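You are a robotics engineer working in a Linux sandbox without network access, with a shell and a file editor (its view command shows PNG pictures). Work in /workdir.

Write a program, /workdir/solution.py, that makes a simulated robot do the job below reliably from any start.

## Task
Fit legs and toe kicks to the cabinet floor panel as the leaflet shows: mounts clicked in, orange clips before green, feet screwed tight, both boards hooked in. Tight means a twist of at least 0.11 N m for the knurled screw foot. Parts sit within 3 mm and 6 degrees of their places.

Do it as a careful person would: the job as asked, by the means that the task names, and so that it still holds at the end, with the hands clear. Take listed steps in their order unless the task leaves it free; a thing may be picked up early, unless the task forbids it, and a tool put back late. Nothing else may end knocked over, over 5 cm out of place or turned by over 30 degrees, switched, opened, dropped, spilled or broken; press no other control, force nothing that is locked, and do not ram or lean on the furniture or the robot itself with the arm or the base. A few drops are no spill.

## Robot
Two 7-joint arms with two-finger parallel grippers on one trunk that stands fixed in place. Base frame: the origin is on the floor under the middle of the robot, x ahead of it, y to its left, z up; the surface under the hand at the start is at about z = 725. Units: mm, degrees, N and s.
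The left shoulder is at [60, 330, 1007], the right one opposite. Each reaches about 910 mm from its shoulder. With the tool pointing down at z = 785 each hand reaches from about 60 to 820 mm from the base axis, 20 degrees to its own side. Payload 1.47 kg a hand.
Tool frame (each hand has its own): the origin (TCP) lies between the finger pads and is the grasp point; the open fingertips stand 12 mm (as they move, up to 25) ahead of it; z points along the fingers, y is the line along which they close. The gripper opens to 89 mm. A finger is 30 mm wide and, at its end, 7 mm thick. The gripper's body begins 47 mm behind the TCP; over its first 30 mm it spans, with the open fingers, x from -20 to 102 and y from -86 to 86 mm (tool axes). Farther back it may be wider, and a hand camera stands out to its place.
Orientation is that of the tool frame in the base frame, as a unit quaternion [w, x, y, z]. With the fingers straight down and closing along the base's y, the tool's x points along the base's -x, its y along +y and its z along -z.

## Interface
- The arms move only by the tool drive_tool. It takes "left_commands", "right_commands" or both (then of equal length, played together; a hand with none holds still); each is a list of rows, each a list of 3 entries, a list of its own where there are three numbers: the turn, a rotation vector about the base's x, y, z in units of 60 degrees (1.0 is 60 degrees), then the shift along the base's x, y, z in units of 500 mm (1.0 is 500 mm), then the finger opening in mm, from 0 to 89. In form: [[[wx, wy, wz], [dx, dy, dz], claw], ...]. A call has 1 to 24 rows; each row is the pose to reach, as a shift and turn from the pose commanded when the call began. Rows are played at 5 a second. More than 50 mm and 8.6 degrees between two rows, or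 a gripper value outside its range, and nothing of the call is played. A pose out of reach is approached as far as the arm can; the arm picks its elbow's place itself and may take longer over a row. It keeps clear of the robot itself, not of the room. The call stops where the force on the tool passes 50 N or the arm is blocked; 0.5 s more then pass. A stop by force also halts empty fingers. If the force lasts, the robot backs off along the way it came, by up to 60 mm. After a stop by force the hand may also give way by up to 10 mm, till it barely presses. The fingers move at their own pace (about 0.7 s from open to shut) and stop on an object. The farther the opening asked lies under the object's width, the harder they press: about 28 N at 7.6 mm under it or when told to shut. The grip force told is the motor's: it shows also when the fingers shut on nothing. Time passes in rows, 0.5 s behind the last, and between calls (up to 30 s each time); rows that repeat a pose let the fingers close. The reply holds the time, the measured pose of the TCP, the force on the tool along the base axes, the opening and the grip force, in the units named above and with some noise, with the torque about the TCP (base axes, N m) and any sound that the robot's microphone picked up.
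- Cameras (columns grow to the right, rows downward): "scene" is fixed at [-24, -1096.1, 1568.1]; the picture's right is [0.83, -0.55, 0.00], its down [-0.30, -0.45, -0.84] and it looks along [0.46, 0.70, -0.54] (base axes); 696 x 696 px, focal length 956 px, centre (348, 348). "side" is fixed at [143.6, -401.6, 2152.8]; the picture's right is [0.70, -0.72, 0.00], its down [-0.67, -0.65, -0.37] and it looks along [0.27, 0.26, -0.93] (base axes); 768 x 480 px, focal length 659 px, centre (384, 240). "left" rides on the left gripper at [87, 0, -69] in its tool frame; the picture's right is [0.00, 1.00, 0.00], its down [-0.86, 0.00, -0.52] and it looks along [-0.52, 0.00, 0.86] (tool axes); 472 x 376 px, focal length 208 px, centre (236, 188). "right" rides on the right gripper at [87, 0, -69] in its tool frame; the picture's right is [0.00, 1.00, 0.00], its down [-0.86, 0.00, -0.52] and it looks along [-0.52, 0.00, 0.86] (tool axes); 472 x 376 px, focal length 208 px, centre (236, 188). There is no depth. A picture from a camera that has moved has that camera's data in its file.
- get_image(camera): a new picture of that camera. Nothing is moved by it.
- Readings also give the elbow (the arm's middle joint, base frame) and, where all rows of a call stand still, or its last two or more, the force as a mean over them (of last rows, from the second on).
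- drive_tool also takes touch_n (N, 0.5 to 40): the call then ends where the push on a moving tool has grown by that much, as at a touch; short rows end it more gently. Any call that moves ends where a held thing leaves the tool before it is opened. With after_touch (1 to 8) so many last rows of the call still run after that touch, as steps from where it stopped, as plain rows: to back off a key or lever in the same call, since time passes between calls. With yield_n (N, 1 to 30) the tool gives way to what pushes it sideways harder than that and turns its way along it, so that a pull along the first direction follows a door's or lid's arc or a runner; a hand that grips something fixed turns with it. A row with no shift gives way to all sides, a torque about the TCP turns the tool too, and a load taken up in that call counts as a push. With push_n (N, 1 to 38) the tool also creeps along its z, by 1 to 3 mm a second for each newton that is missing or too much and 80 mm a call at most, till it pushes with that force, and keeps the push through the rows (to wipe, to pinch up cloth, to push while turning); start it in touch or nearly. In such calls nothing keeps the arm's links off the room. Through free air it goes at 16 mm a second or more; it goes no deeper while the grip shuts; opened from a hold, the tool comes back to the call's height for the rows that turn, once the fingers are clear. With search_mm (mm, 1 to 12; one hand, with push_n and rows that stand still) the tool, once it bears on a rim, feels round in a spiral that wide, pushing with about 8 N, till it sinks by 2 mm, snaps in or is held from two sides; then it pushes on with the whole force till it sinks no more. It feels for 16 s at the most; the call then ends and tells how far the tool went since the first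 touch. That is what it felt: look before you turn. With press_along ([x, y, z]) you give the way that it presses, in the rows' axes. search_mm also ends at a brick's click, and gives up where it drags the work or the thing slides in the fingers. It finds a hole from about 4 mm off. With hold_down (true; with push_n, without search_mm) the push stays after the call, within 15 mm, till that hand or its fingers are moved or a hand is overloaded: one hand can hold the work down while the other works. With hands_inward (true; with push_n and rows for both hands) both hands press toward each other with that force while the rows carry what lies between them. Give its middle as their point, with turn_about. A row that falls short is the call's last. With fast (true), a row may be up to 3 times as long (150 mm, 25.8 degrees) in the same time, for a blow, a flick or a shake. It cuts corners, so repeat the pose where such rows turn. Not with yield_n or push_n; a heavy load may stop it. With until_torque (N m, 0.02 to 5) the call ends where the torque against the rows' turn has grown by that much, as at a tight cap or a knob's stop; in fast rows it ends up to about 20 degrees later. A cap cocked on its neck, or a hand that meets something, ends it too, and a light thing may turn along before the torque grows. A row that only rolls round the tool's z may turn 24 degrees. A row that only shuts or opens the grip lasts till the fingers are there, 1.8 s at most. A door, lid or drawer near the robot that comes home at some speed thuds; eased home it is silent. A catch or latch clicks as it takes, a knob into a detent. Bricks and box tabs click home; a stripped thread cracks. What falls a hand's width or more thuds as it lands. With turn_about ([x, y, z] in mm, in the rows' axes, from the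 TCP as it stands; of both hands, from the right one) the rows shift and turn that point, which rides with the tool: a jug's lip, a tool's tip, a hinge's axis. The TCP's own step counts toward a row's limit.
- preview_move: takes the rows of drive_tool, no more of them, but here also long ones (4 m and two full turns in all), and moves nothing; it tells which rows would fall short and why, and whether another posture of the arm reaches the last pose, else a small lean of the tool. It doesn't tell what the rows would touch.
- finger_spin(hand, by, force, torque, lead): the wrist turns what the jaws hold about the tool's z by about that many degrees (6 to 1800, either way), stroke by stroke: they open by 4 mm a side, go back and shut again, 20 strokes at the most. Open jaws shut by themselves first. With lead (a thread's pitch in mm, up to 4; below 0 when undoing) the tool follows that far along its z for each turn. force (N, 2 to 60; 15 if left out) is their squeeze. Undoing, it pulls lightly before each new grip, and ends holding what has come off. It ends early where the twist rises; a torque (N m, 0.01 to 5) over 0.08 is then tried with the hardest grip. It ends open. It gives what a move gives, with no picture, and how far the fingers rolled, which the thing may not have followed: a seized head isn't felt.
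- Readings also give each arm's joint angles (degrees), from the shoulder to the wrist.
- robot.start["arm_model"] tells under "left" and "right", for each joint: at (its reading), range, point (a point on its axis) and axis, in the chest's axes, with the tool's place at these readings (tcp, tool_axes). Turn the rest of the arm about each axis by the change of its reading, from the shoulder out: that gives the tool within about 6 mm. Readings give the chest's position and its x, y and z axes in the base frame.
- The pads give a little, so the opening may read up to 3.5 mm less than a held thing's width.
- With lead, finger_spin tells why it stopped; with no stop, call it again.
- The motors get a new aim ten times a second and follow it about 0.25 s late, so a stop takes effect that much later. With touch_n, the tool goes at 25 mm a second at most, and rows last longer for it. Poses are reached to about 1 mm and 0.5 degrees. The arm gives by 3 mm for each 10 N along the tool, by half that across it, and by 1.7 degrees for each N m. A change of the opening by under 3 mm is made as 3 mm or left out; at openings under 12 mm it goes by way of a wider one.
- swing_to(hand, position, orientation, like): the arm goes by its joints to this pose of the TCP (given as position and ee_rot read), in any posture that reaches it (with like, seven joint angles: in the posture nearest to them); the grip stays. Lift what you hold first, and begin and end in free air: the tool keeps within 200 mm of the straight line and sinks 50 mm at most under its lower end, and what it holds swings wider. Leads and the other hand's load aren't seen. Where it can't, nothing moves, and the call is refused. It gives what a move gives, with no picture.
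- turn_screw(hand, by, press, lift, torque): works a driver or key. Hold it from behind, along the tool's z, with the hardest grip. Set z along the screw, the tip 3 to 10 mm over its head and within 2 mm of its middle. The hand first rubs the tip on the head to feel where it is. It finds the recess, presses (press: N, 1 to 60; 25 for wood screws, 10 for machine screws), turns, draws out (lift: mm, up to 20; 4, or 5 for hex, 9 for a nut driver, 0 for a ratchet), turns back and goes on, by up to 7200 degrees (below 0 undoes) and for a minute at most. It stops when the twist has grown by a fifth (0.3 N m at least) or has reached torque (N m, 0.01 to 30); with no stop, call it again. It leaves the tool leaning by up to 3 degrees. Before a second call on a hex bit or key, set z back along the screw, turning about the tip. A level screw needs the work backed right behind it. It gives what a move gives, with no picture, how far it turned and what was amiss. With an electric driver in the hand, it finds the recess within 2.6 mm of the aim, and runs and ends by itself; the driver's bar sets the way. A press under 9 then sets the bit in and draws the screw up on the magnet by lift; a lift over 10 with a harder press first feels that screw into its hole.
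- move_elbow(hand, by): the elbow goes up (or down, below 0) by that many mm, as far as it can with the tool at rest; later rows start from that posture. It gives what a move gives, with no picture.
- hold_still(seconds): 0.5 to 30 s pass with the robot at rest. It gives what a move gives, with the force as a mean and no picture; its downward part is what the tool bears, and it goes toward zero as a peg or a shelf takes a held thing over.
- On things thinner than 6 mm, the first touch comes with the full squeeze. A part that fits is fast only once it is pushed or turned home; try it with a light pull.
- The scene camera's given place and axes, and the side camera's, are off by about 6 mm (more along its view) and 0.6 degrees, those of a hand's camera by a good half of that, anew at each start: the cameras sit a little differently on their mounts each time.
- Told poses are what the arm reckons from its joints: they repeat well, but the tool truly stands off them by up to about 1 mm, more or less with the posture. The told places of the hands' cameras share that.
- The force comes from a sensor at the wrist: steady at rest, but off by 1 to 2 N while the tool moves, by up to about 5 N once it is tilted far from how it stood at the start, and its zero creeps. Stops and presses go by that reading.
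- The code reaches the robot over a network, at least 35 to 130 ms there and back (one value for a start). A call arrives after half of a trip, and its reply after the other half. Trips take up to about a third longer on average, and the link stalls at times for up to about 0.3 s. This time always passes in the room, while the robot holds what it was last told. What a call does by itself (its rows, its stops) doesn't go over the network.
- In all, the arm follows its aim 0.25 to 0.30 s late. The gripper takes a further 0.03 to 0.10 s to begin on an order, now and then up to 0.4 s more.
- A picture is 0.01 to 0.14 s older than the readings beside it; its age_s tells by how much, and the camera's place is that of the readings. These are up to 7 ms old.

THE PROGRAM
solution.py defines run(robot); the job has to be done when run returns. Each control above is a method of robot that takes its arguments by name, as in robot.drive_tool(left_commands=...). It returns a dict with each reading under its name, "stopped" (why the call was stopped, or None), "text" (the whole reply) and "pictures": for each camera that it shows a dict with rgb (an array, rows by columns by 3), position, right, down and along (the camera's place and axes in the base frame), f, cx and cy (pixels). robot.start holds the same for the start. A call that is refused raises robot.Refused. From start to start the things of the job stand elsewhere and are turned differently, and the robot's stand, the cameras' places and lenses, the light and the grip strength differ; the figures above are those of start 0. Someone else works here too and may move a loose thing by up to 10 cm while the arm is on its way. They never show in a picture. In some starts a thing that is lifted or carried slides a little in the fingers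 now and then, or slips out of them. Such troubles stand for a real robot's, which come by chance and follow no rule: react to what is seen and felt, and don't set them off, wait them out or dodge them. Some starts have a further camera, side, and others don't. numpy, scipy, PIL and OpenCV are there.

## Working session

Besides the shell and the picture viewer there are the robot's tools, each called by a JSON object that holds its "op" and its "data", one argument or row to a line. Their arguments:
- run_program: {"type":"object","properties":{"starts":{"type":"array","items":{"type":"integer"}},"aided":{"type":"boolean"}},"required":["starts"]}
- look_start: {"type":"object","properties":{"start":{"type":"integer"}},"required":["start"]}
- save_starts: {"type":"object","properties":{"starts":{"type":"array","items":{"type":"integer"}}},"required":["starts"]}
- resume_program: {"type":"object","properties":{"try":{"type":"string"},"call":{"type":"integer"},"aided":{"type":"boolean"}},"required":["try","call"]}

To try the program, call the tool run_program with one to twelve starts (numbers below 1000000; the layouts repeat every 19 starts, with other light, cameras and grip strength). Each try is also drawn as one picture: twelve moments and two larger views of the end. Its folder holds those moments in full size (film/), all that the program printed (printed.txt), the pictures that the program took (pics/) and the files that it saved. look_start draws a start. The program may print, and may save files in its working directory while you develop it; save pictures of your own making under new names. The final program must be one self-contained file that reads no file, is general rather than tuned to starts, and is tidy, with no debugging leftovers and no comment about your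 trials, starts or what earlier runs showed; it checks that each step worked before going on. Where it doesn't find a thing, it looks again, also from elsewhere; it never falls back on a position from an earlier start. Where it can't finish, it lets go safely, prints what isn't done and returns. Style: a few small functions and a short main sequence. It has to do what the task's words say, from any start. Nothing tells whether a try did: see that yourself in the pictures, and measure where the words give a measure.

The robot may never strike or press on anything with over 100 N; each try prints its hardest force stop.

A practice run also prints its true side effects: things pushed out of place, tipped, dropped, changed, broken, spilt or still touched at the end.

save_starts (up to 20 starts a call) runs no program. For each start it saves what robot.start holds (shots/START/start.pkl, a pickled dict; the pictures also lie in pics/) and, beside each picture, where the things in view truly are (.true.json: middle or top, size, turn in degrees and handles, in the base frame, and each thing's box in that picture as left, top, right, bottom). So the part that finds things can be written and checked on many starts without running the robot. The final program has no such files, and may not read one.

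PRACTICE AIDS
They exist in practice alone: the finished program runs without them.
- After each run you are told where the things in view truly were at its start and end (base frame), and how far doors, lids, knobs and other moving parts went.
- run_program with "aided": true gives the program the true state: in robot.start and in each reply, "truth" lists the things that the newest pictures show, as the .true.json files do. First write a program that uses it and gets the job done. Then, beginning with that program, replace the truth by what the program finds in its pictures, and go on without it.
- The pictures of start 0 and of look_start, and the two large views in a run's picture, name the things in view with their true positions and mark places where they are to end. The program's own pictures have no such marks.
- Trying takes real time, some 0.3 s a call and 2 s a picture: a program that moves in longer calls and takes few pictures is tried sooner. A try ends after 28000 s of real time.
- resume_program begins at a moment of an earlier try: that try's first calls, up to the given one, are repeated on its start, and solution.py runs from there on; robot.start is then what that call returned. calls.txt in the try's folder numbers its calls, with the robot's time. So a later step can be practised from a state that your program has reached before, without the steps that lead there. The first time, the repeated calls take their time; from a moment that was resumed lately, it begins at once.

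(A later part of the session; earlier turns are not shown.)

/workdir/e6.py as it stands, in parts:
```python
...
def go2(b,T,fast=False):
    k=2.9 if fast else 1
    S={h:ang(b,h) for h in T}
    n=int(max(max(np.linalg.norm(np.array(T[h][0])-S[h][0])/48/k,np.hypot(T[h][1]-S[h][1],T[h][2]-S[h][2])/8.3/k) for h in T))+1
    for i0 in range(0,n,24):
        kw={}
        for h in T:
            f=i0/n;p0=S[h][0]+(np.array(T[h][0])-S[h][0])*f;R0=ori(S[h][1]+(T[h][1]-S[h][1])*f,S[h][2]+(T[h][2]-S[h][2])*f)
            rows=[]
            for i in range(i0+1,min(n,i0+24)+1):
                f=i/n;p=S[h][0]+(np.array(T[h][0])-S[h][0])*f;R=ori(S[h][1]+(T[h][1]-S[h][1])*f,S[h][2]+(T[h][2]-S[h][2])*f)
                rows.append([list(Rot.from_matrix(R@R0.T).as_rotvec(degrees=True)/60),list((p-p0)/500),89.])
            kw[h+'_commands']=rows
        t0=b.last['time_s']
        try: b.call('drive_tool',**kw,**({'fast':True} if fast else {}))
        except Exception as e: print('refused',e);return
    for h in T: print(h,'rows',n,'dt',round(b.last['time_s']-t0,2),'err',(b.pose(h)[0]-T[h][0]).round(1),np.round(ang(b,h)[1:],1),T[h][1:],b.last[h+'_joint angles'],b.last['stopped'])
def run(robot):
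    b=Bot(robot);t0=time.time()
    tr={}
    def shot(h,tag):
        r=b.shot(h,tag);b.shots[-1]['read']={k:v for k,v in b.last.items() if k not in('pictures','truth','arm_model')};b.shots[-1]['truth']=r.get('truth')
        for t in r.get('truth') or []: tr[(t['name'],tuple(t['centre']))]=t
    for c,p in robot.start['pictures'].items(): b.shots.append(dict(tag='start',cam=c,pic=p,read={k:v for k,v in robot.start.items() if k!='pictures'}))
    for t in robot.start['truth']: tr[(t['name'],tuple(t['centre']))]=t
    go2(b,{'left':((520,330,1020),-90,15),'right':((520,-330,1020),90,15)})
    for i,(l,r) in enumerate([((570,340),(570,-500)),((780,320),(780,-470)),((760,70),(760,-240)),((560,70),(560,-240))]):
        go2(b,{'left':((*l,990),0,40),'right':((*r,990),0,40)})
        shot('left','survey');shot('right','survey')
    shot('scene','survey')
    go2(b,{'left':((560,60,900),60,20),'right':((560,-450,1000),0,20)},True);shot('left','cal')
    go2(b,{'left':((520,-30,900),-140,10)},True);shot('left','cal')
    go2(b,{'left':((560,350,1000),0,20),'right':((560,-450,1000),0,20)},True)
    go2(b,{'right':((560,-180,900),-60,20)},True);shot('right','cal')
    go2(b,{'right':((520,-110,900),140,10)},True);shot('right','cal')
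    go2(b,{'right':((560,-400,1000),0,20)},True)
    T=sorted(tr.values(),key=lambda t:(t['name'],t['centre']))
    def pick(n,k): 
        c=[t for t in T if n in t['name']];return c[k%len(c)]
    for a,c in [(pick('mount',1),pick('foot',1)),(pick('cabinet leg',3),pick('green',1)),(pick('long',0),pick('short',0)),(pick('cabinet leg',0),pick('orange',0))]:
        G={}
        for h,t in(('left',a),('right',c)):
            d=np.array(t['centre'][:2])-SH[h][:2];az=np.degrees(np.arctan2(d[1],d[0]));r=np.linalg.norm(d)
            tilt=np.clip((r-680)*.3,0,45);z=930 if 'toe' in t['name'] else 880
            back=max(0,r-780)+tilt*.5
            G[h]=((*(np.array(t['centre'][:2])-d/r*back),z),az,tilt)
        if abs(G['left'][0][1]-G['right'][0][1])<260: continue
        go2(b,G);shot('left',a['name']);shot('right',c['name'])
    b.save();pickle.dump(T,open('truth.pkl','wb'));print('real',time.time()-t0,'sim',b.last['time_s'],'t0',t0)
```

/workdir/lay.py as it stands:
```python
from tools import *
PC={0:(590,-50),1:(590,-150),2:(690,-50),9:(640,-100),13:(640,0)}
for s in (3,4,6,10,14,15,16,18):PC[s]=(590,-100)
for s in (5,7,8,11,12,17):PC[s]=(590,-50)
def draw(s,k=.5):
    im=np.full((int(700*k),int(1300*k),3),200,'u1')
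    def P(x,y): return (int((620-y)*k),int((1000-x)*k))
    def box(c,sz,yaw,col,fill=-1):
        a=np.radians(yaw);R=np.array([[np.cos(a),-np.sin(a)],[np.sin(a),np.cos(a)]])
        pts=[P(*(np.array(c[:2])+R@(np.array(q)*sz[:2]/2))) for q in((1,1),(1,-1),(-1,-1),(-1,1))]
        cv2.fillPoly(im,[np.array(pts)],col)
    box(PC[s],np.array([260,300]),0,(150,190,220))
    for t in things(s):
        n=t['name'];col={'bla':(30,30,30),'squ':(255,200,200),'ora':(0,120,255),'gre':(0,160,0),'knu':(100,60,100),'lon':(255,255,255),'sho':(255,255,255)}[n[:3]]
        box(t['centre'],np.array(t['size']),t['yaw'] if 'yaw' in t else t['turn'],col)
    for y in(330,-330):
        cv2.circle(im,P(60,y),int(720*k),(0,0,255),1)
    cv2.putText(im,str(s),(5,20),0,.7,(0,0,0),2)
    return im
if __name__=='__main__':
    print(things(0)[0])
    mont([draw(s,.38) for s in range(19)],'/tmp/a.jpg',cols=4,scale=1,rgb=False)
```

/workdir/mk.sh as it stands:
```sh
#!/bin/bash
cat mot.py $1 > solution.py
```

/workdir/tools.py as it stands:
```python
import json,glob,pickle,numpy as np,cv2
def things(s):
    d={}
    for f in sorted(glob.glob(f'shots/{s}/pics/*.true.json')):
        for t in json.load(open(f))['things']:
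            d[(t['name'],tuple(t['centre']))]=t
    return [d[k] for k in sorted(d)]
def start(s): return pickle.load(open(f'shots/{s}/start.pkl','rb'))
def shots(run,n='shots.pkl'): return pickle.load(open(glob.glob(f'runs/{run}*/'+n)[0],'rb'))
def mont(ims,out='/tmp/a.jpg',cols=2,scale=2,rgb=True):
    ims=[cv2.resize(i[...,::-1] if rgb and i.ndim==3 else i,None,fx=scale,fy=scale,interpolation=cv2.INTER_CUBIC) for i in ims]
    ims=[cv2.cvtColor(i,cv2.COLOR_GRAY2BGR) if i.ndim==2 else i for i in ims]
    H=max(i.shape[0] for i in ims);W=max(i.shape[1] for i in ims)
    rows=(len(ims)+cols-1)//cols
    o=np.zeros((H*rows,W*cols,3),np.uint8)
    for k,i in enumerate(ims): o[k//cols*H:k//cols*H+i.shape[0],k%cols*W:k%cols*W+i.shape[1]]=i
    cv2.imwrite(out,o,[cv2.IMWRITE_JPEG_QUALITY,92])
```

View /tmp/a.jpg

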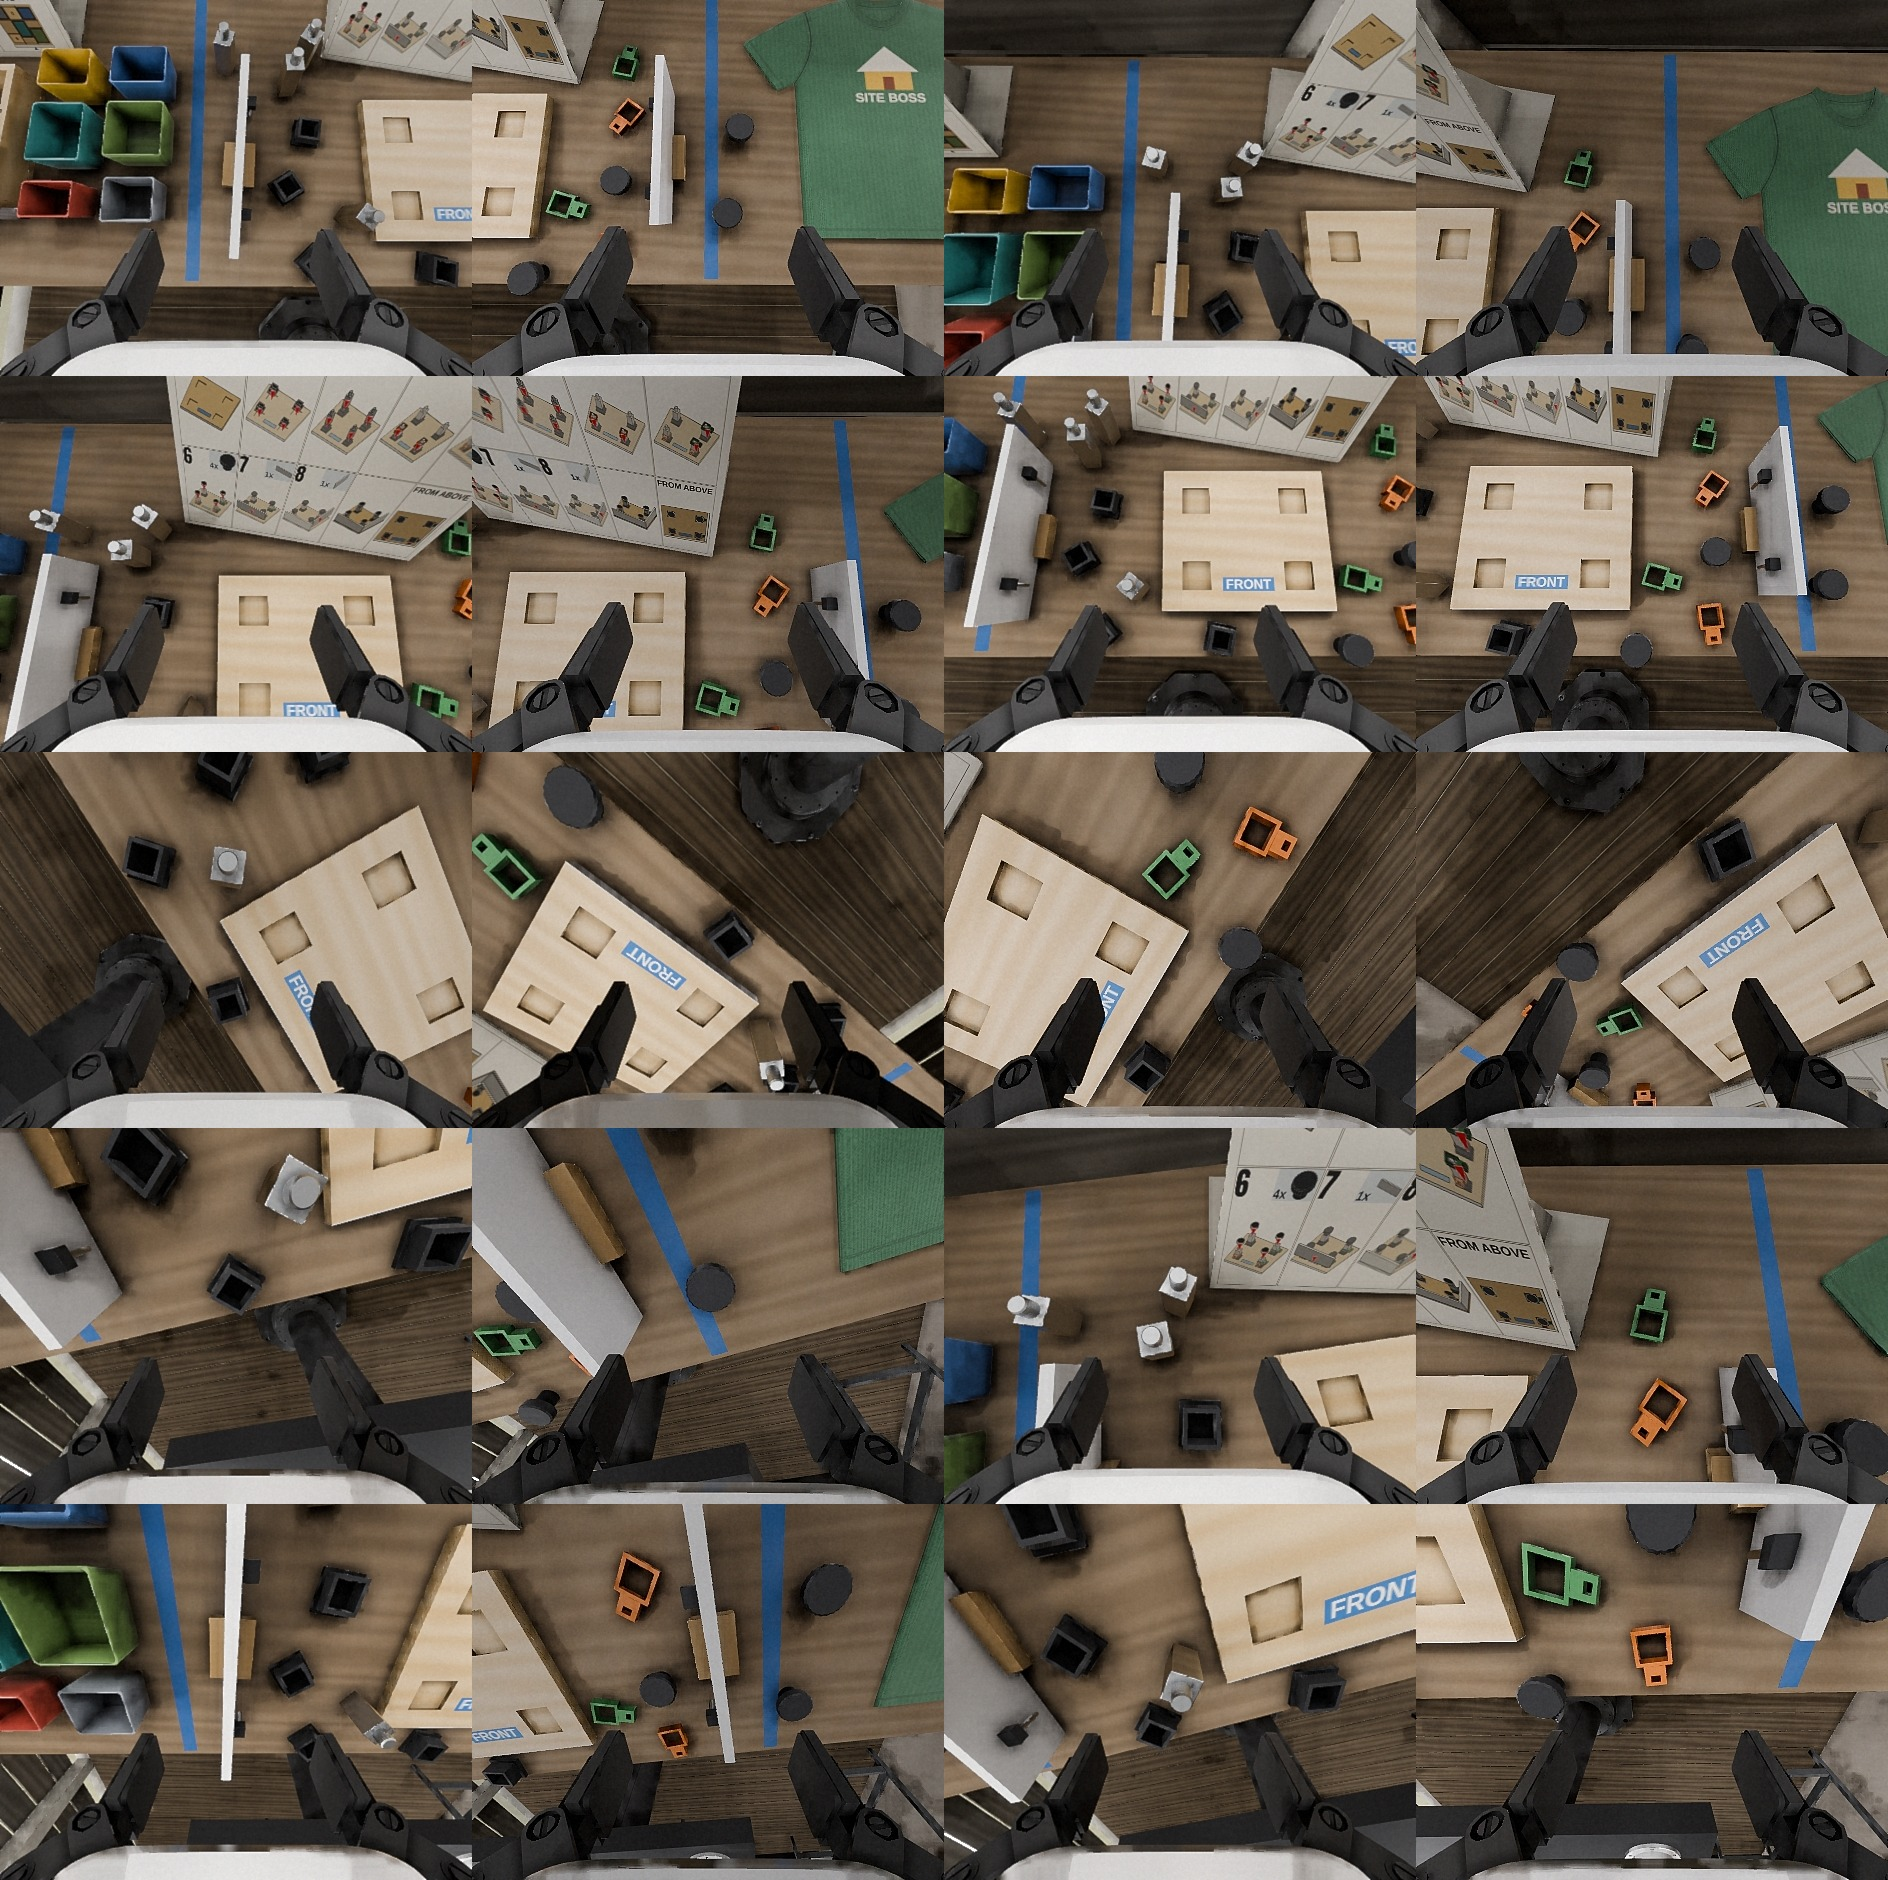

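View /tmp/b.jpg

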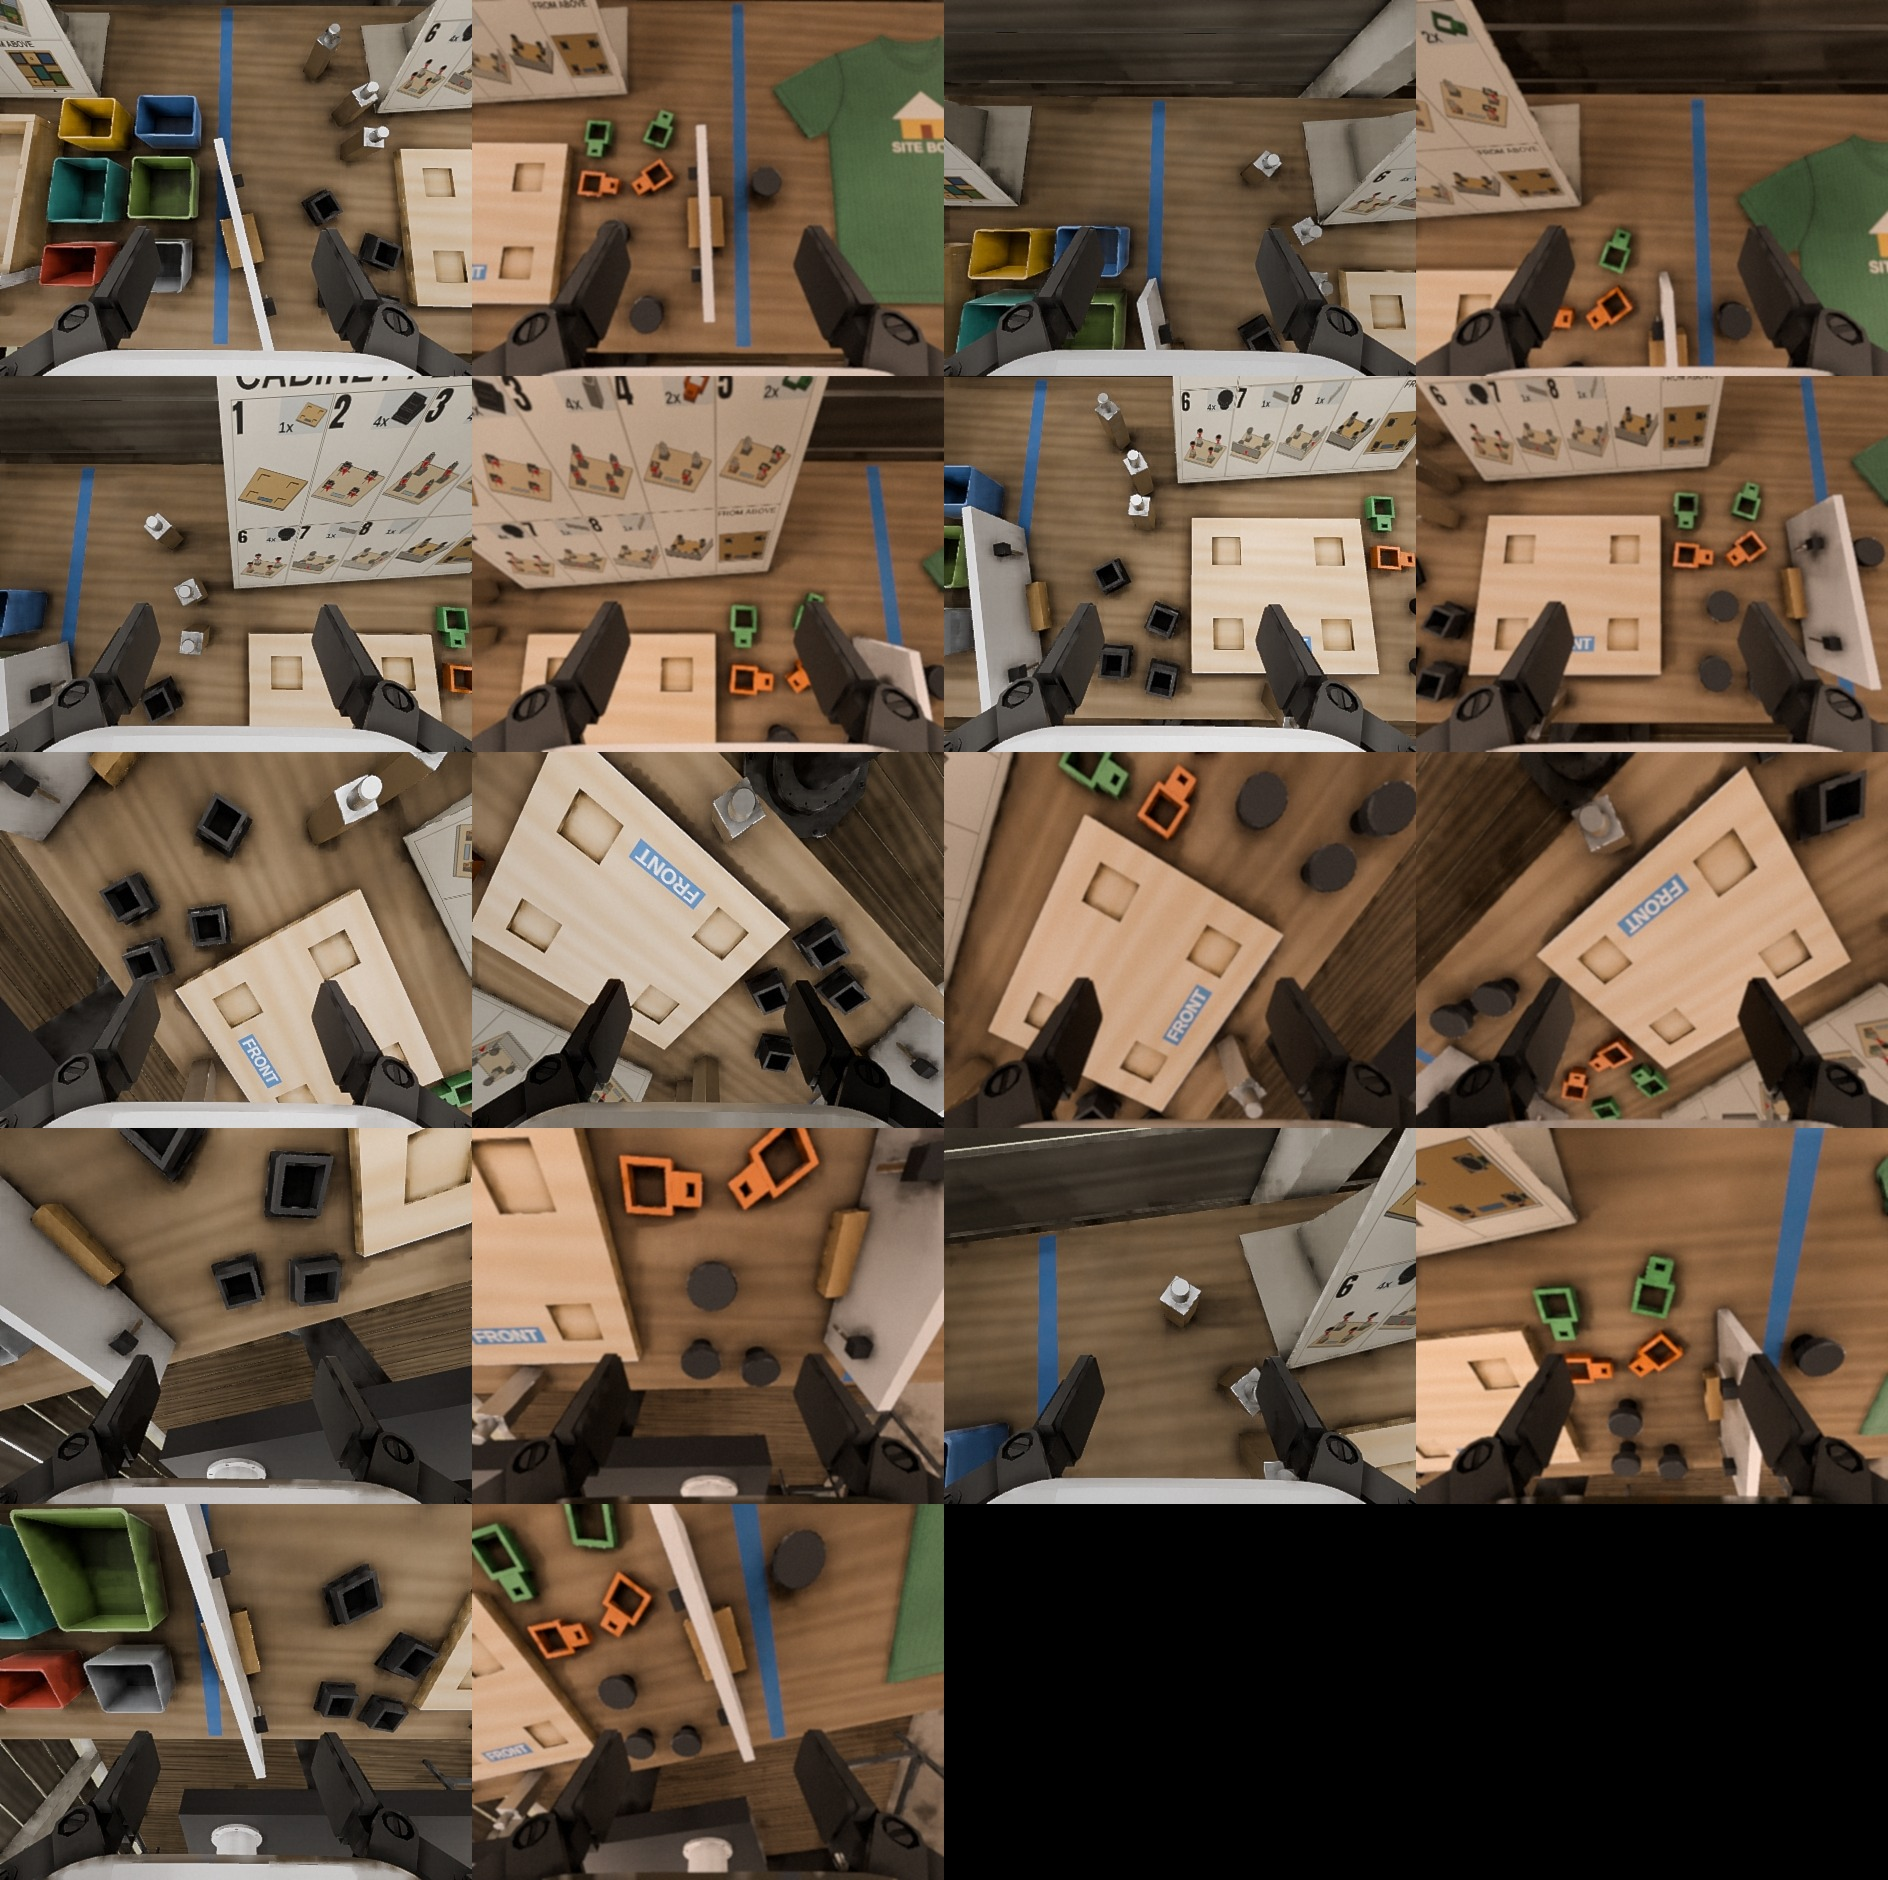

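```bash
cd /workdir && python3 - <<'E'
s=open('e6.py').read()
s=s.replace("    for h in T: print(h,'rows'","    if 0:\n      for h in T: print(h,'rows'")
a=s.index("    go2(b,{'left':((520,330,1020)");e=s.index("    T=sorted(tr.values()")
s=s[:a]+'''    for c,p in [('scene',robot.start['pictures']['scene'])]:
        import cv2
        im=p['rgb'].astype('f4');X,Y=np.meshgrid(np.arange(400,900,2.),np.arange(-450,350,2.))
        q=np.stack([X,Y,X*0+743],-1)-p['position'];z=q@p['along']
        o=cv2.remap(im,(p['f']*(q@p['right'])/z+p['cx']).astype('f4'),(p['f']*(q@p['down'])/z+p['cy']).astype('f4'),1)
        g=cv2.blur(np.minimum(o[...,0],o[...,1]),(130,150));i=np.unravel_index(g.argmax(),g.shape);P=np.array([X[i],Y[i]]);print(P)
    go2(b,{'left':((520,330,1020),-90,15),'right':((520,-330,1020),90,15)})
    for dx,dy in [(-100,400),(120,390),(90,150),(-100,150)]:
        go2(b,{'left':((P[0]+dx,P[1]+dy,990),0,40),'right':((P[0]+dx,P[1]-dy,990),0,40)})
        shot('left','survey');shot('right','survey')
    shot('scene','survey')
    go2(b,{'left':((P[0]-30,P[1]+20,930),60,20),'right':((560,-450,1000),0,20)},True);shot('left','cal')
    go2(b,{'left':((P[0]-30,P[1]+20,930),-120,10)},True);shot('left','cal')
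    go2(b,{'left':((560,350,1000),0,20),'right':((560,-450,1000),0,20)},True)
    go2(b,{'right':((P[0]-30,P[1]-20,930),-60,20)},True);shot('right','cal')
    go2(b,{'right':((P[0]-30,P[1]-20,930),120,10)},True);shot('right','cal')
    go2(b,{'right':((560,-400,1000),0,20)},True)
'''+s[e:]
s=s.replace("G[h]=((*(np.array(t['centre'][:2])-d/r*back),z),az,tilt)","G[h]=((*(np.array(t['centre'][:2])-d/r*back),z-30*('toe' not in t['name'])*('leg' not in t['name'])*(tilt==0)*0),az,tilt)")
open('e6.py','w').write(s)
E
./mk.sh e6.py; python3 - <<'E'
import sys;sys.path.insert(0,'/workdir')
import os;os.chdir('/workdir')
from tools import *
from lay import PC
for s in range(19):
    p=start(s)['pictures']['scene']
    im=p['rgb'].astype('f4');X,Y=np.meshgrid(np.arange(400,900,2.),np.arange(-450,350,2.))
    q=np.stack([X,Y,X*0+743],-1)-p['position'];z=q@p['along']
    o=cv2.remap(im,(p['f']*(q@p['right'])/z+p['cx']).astype('f4'),(p['f']*(q@p['down'])/z+p['cy']).astype('f4'),1)
    g=cv2.blur(np.minimum(o[...,0],o[...,1]),(130,150));i=np.unravel_index(g.argmax(),g.shape);P=np.array([X[i],Y[i]]);print(s,P,PC[s],p['position'].round(),p['f'],start(s)['chest position'],list(start(s)['pictures']),start(s)['left_position'],start(s)['right_position'],start(s)['pictures']['left']['f'])
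E
```

```text
0 [586. -68.] (590, -50) [  -24. -1096.  1568.] 956.1 [0.1, 0.1, 1007.1] ['scene', 'right', 'left', 'side'] [486.5, 269.8, 1014.2] [378.2, -101.4, 1061.0] 208.1
1 [ 600. -142.] (590, -150) [ 178. -867. 1474.] 731.0 [-0.0, -0.1, 1007.0] ['scene', 'right', 'left', 'side'] [437.2, 151.8, 1012.8] [402.3, -228.6, 1069.7] 208.1
2 [702. -54.] (690, -50) [ 214. -760. 1560.] 796.2 [-0.0, -0.1, 1007.2] ['scene', 'right', 'left', 'side'] [461.2, 270.3, 996.8] [435.5, -156.7, 1070.4] 208.1
3 [ 568. -102.] (590, -100) [1137. -507. 1717.] 658.8 [-0.1, -0.1, 1007.0] ['scene', 'right', 'left', 'side'] [471.6, 275.8, 1020.3] [438.3, -149.2, 992.4] 208.1
4 [594. -88.] (590, -100) [ 200. -880. 1379.] 617.9 [-0.1, 0.0, 1007.0] ['scene', 'right', 'left', 'side'] [455.8, 278.6, 1006.0] [434.3, -160.0, 1018.1] 208.1
5 [582. -66.] (590, -50) [ 204. -741. 1491.] 756.3 [0.2, 0.1, 1007.2] ['scene', 'right', 'left', 'side'] [444.0, 283.2, 1031.8] [452.3, -98.4, 989.0] 208.1
6 [590. -98.] (590, -100) [ 384. -810. 1581.] 615.8 [-0.1, 0.1, 1006.9] ['scene', 'right', 'left', 'side'] [431.6, 257.9, 1037.1] [443.8, -133.2, 1004.9] 208.1
7 [598. -50.] (590, -50) [  82.  818. 2300.] 956.1 [-0.1, -0.1, 1007.1] ['scene', 'right', 'left', 'side'] [448.1, 269.4, 1070.0] [443.0, -133.7, 1013.5] 208.1
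8 [596. -30.] (590, -50) [ 260. -857. 1437.] 622.7 [0.0, 0.3, 1007.1] ['scene', 'right', 'left', 'side'] [504.8, 332.9, 1017.3] [460.3, -50.0, 1028.8] 208.1
9 [642. -88.] (640, -100) [ 384. -904. 1476.] 620.8 [0.1, 0.0, 1007.0] ['scene', 'right', 'left', 'side'] [388.5, 251.5, 1062.0] [448.0, -116.9, 1022.5] 208.1
10 [570. -78.] (590, -100) [ -62.  398. 1532.] 818.6 [0.0, 0.2, 1007.1] ['scene', 'right', 'left', 'side'] [478.0, 313.3, 983.8] [433.3, -162.9, 1052.4] 208.1
11 [584. -48.] (590, -50) [ 772. -850. 1982.] 854.9 [-0.1, 0.0, 1007.0] ['scene', 'right', 'left', 'side'] [388.2, 252.0, 1073.3] [446.6, -121.2, 975.6] 208.1
12 [586. -46.] (590, -50) [1139. -482. 1652.] 643.2 [0.1, -0.1, 1007.2] ['scene', 'right', 'left', 'side'] [402.2, 228.9, 1073.8] [387.6, -60.0, 1052.9] 208.1
13 [638.  -6.] (640, 0) [ 204. -715. 1503.] 659.4 [-0.0, -0.2, 1007.0] ['scene', 'right', 'left', 'side'] [402.5, 318.2, 1059.3] [386.1, -66.0, 1066.1] 208.1
14 [598. -86.] (590, -100) [ 282. -854. 1519.] 628.0 [0.1, 0.1, 1007.1] ['scene', 'right', 'left', 'side'] [438.5, 240.8, 998.6] [447.2, -118.7, 980.6] 208.1
15 [616. -92.] (590, -100) [ 206. -810. 1484.] 558.0 [0.2, -0.0, 1006.9] ['scene', 'right', 'left', 'side'] [401.2, 230.6, 1073.6] [384.6, -73.5, 1057.2] 208.1
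16 [588. -94.] (590, -100) [ 888.  461. 1629.] 616.4 [-0.0, -0.0, 1007.1] ['scene', 'right', 'left', 'side'] [446.1, 123.8, 1054.9] [420.4, -193.1, 1073.1] 208.1
17 [612. -52.] (590, -50) [  243. -1174.  1590.] 956.1 [-0.1, -0.1, 1007.2] ['scene', 'right', 'left', 'side'] [469.9, 253.7, 1011.2] [438.5, -147.5, 1050.6] 208.1
18 [594. -98.] (590, -100) [ 320. -768. 1623.] 609.3 [0.1, 0.0, 1007.1] ['scene', 'right', 'left', 'side'] [488.6, 216.2, 994.7] [435.6, -156.7, 1012.9] 208.1
```

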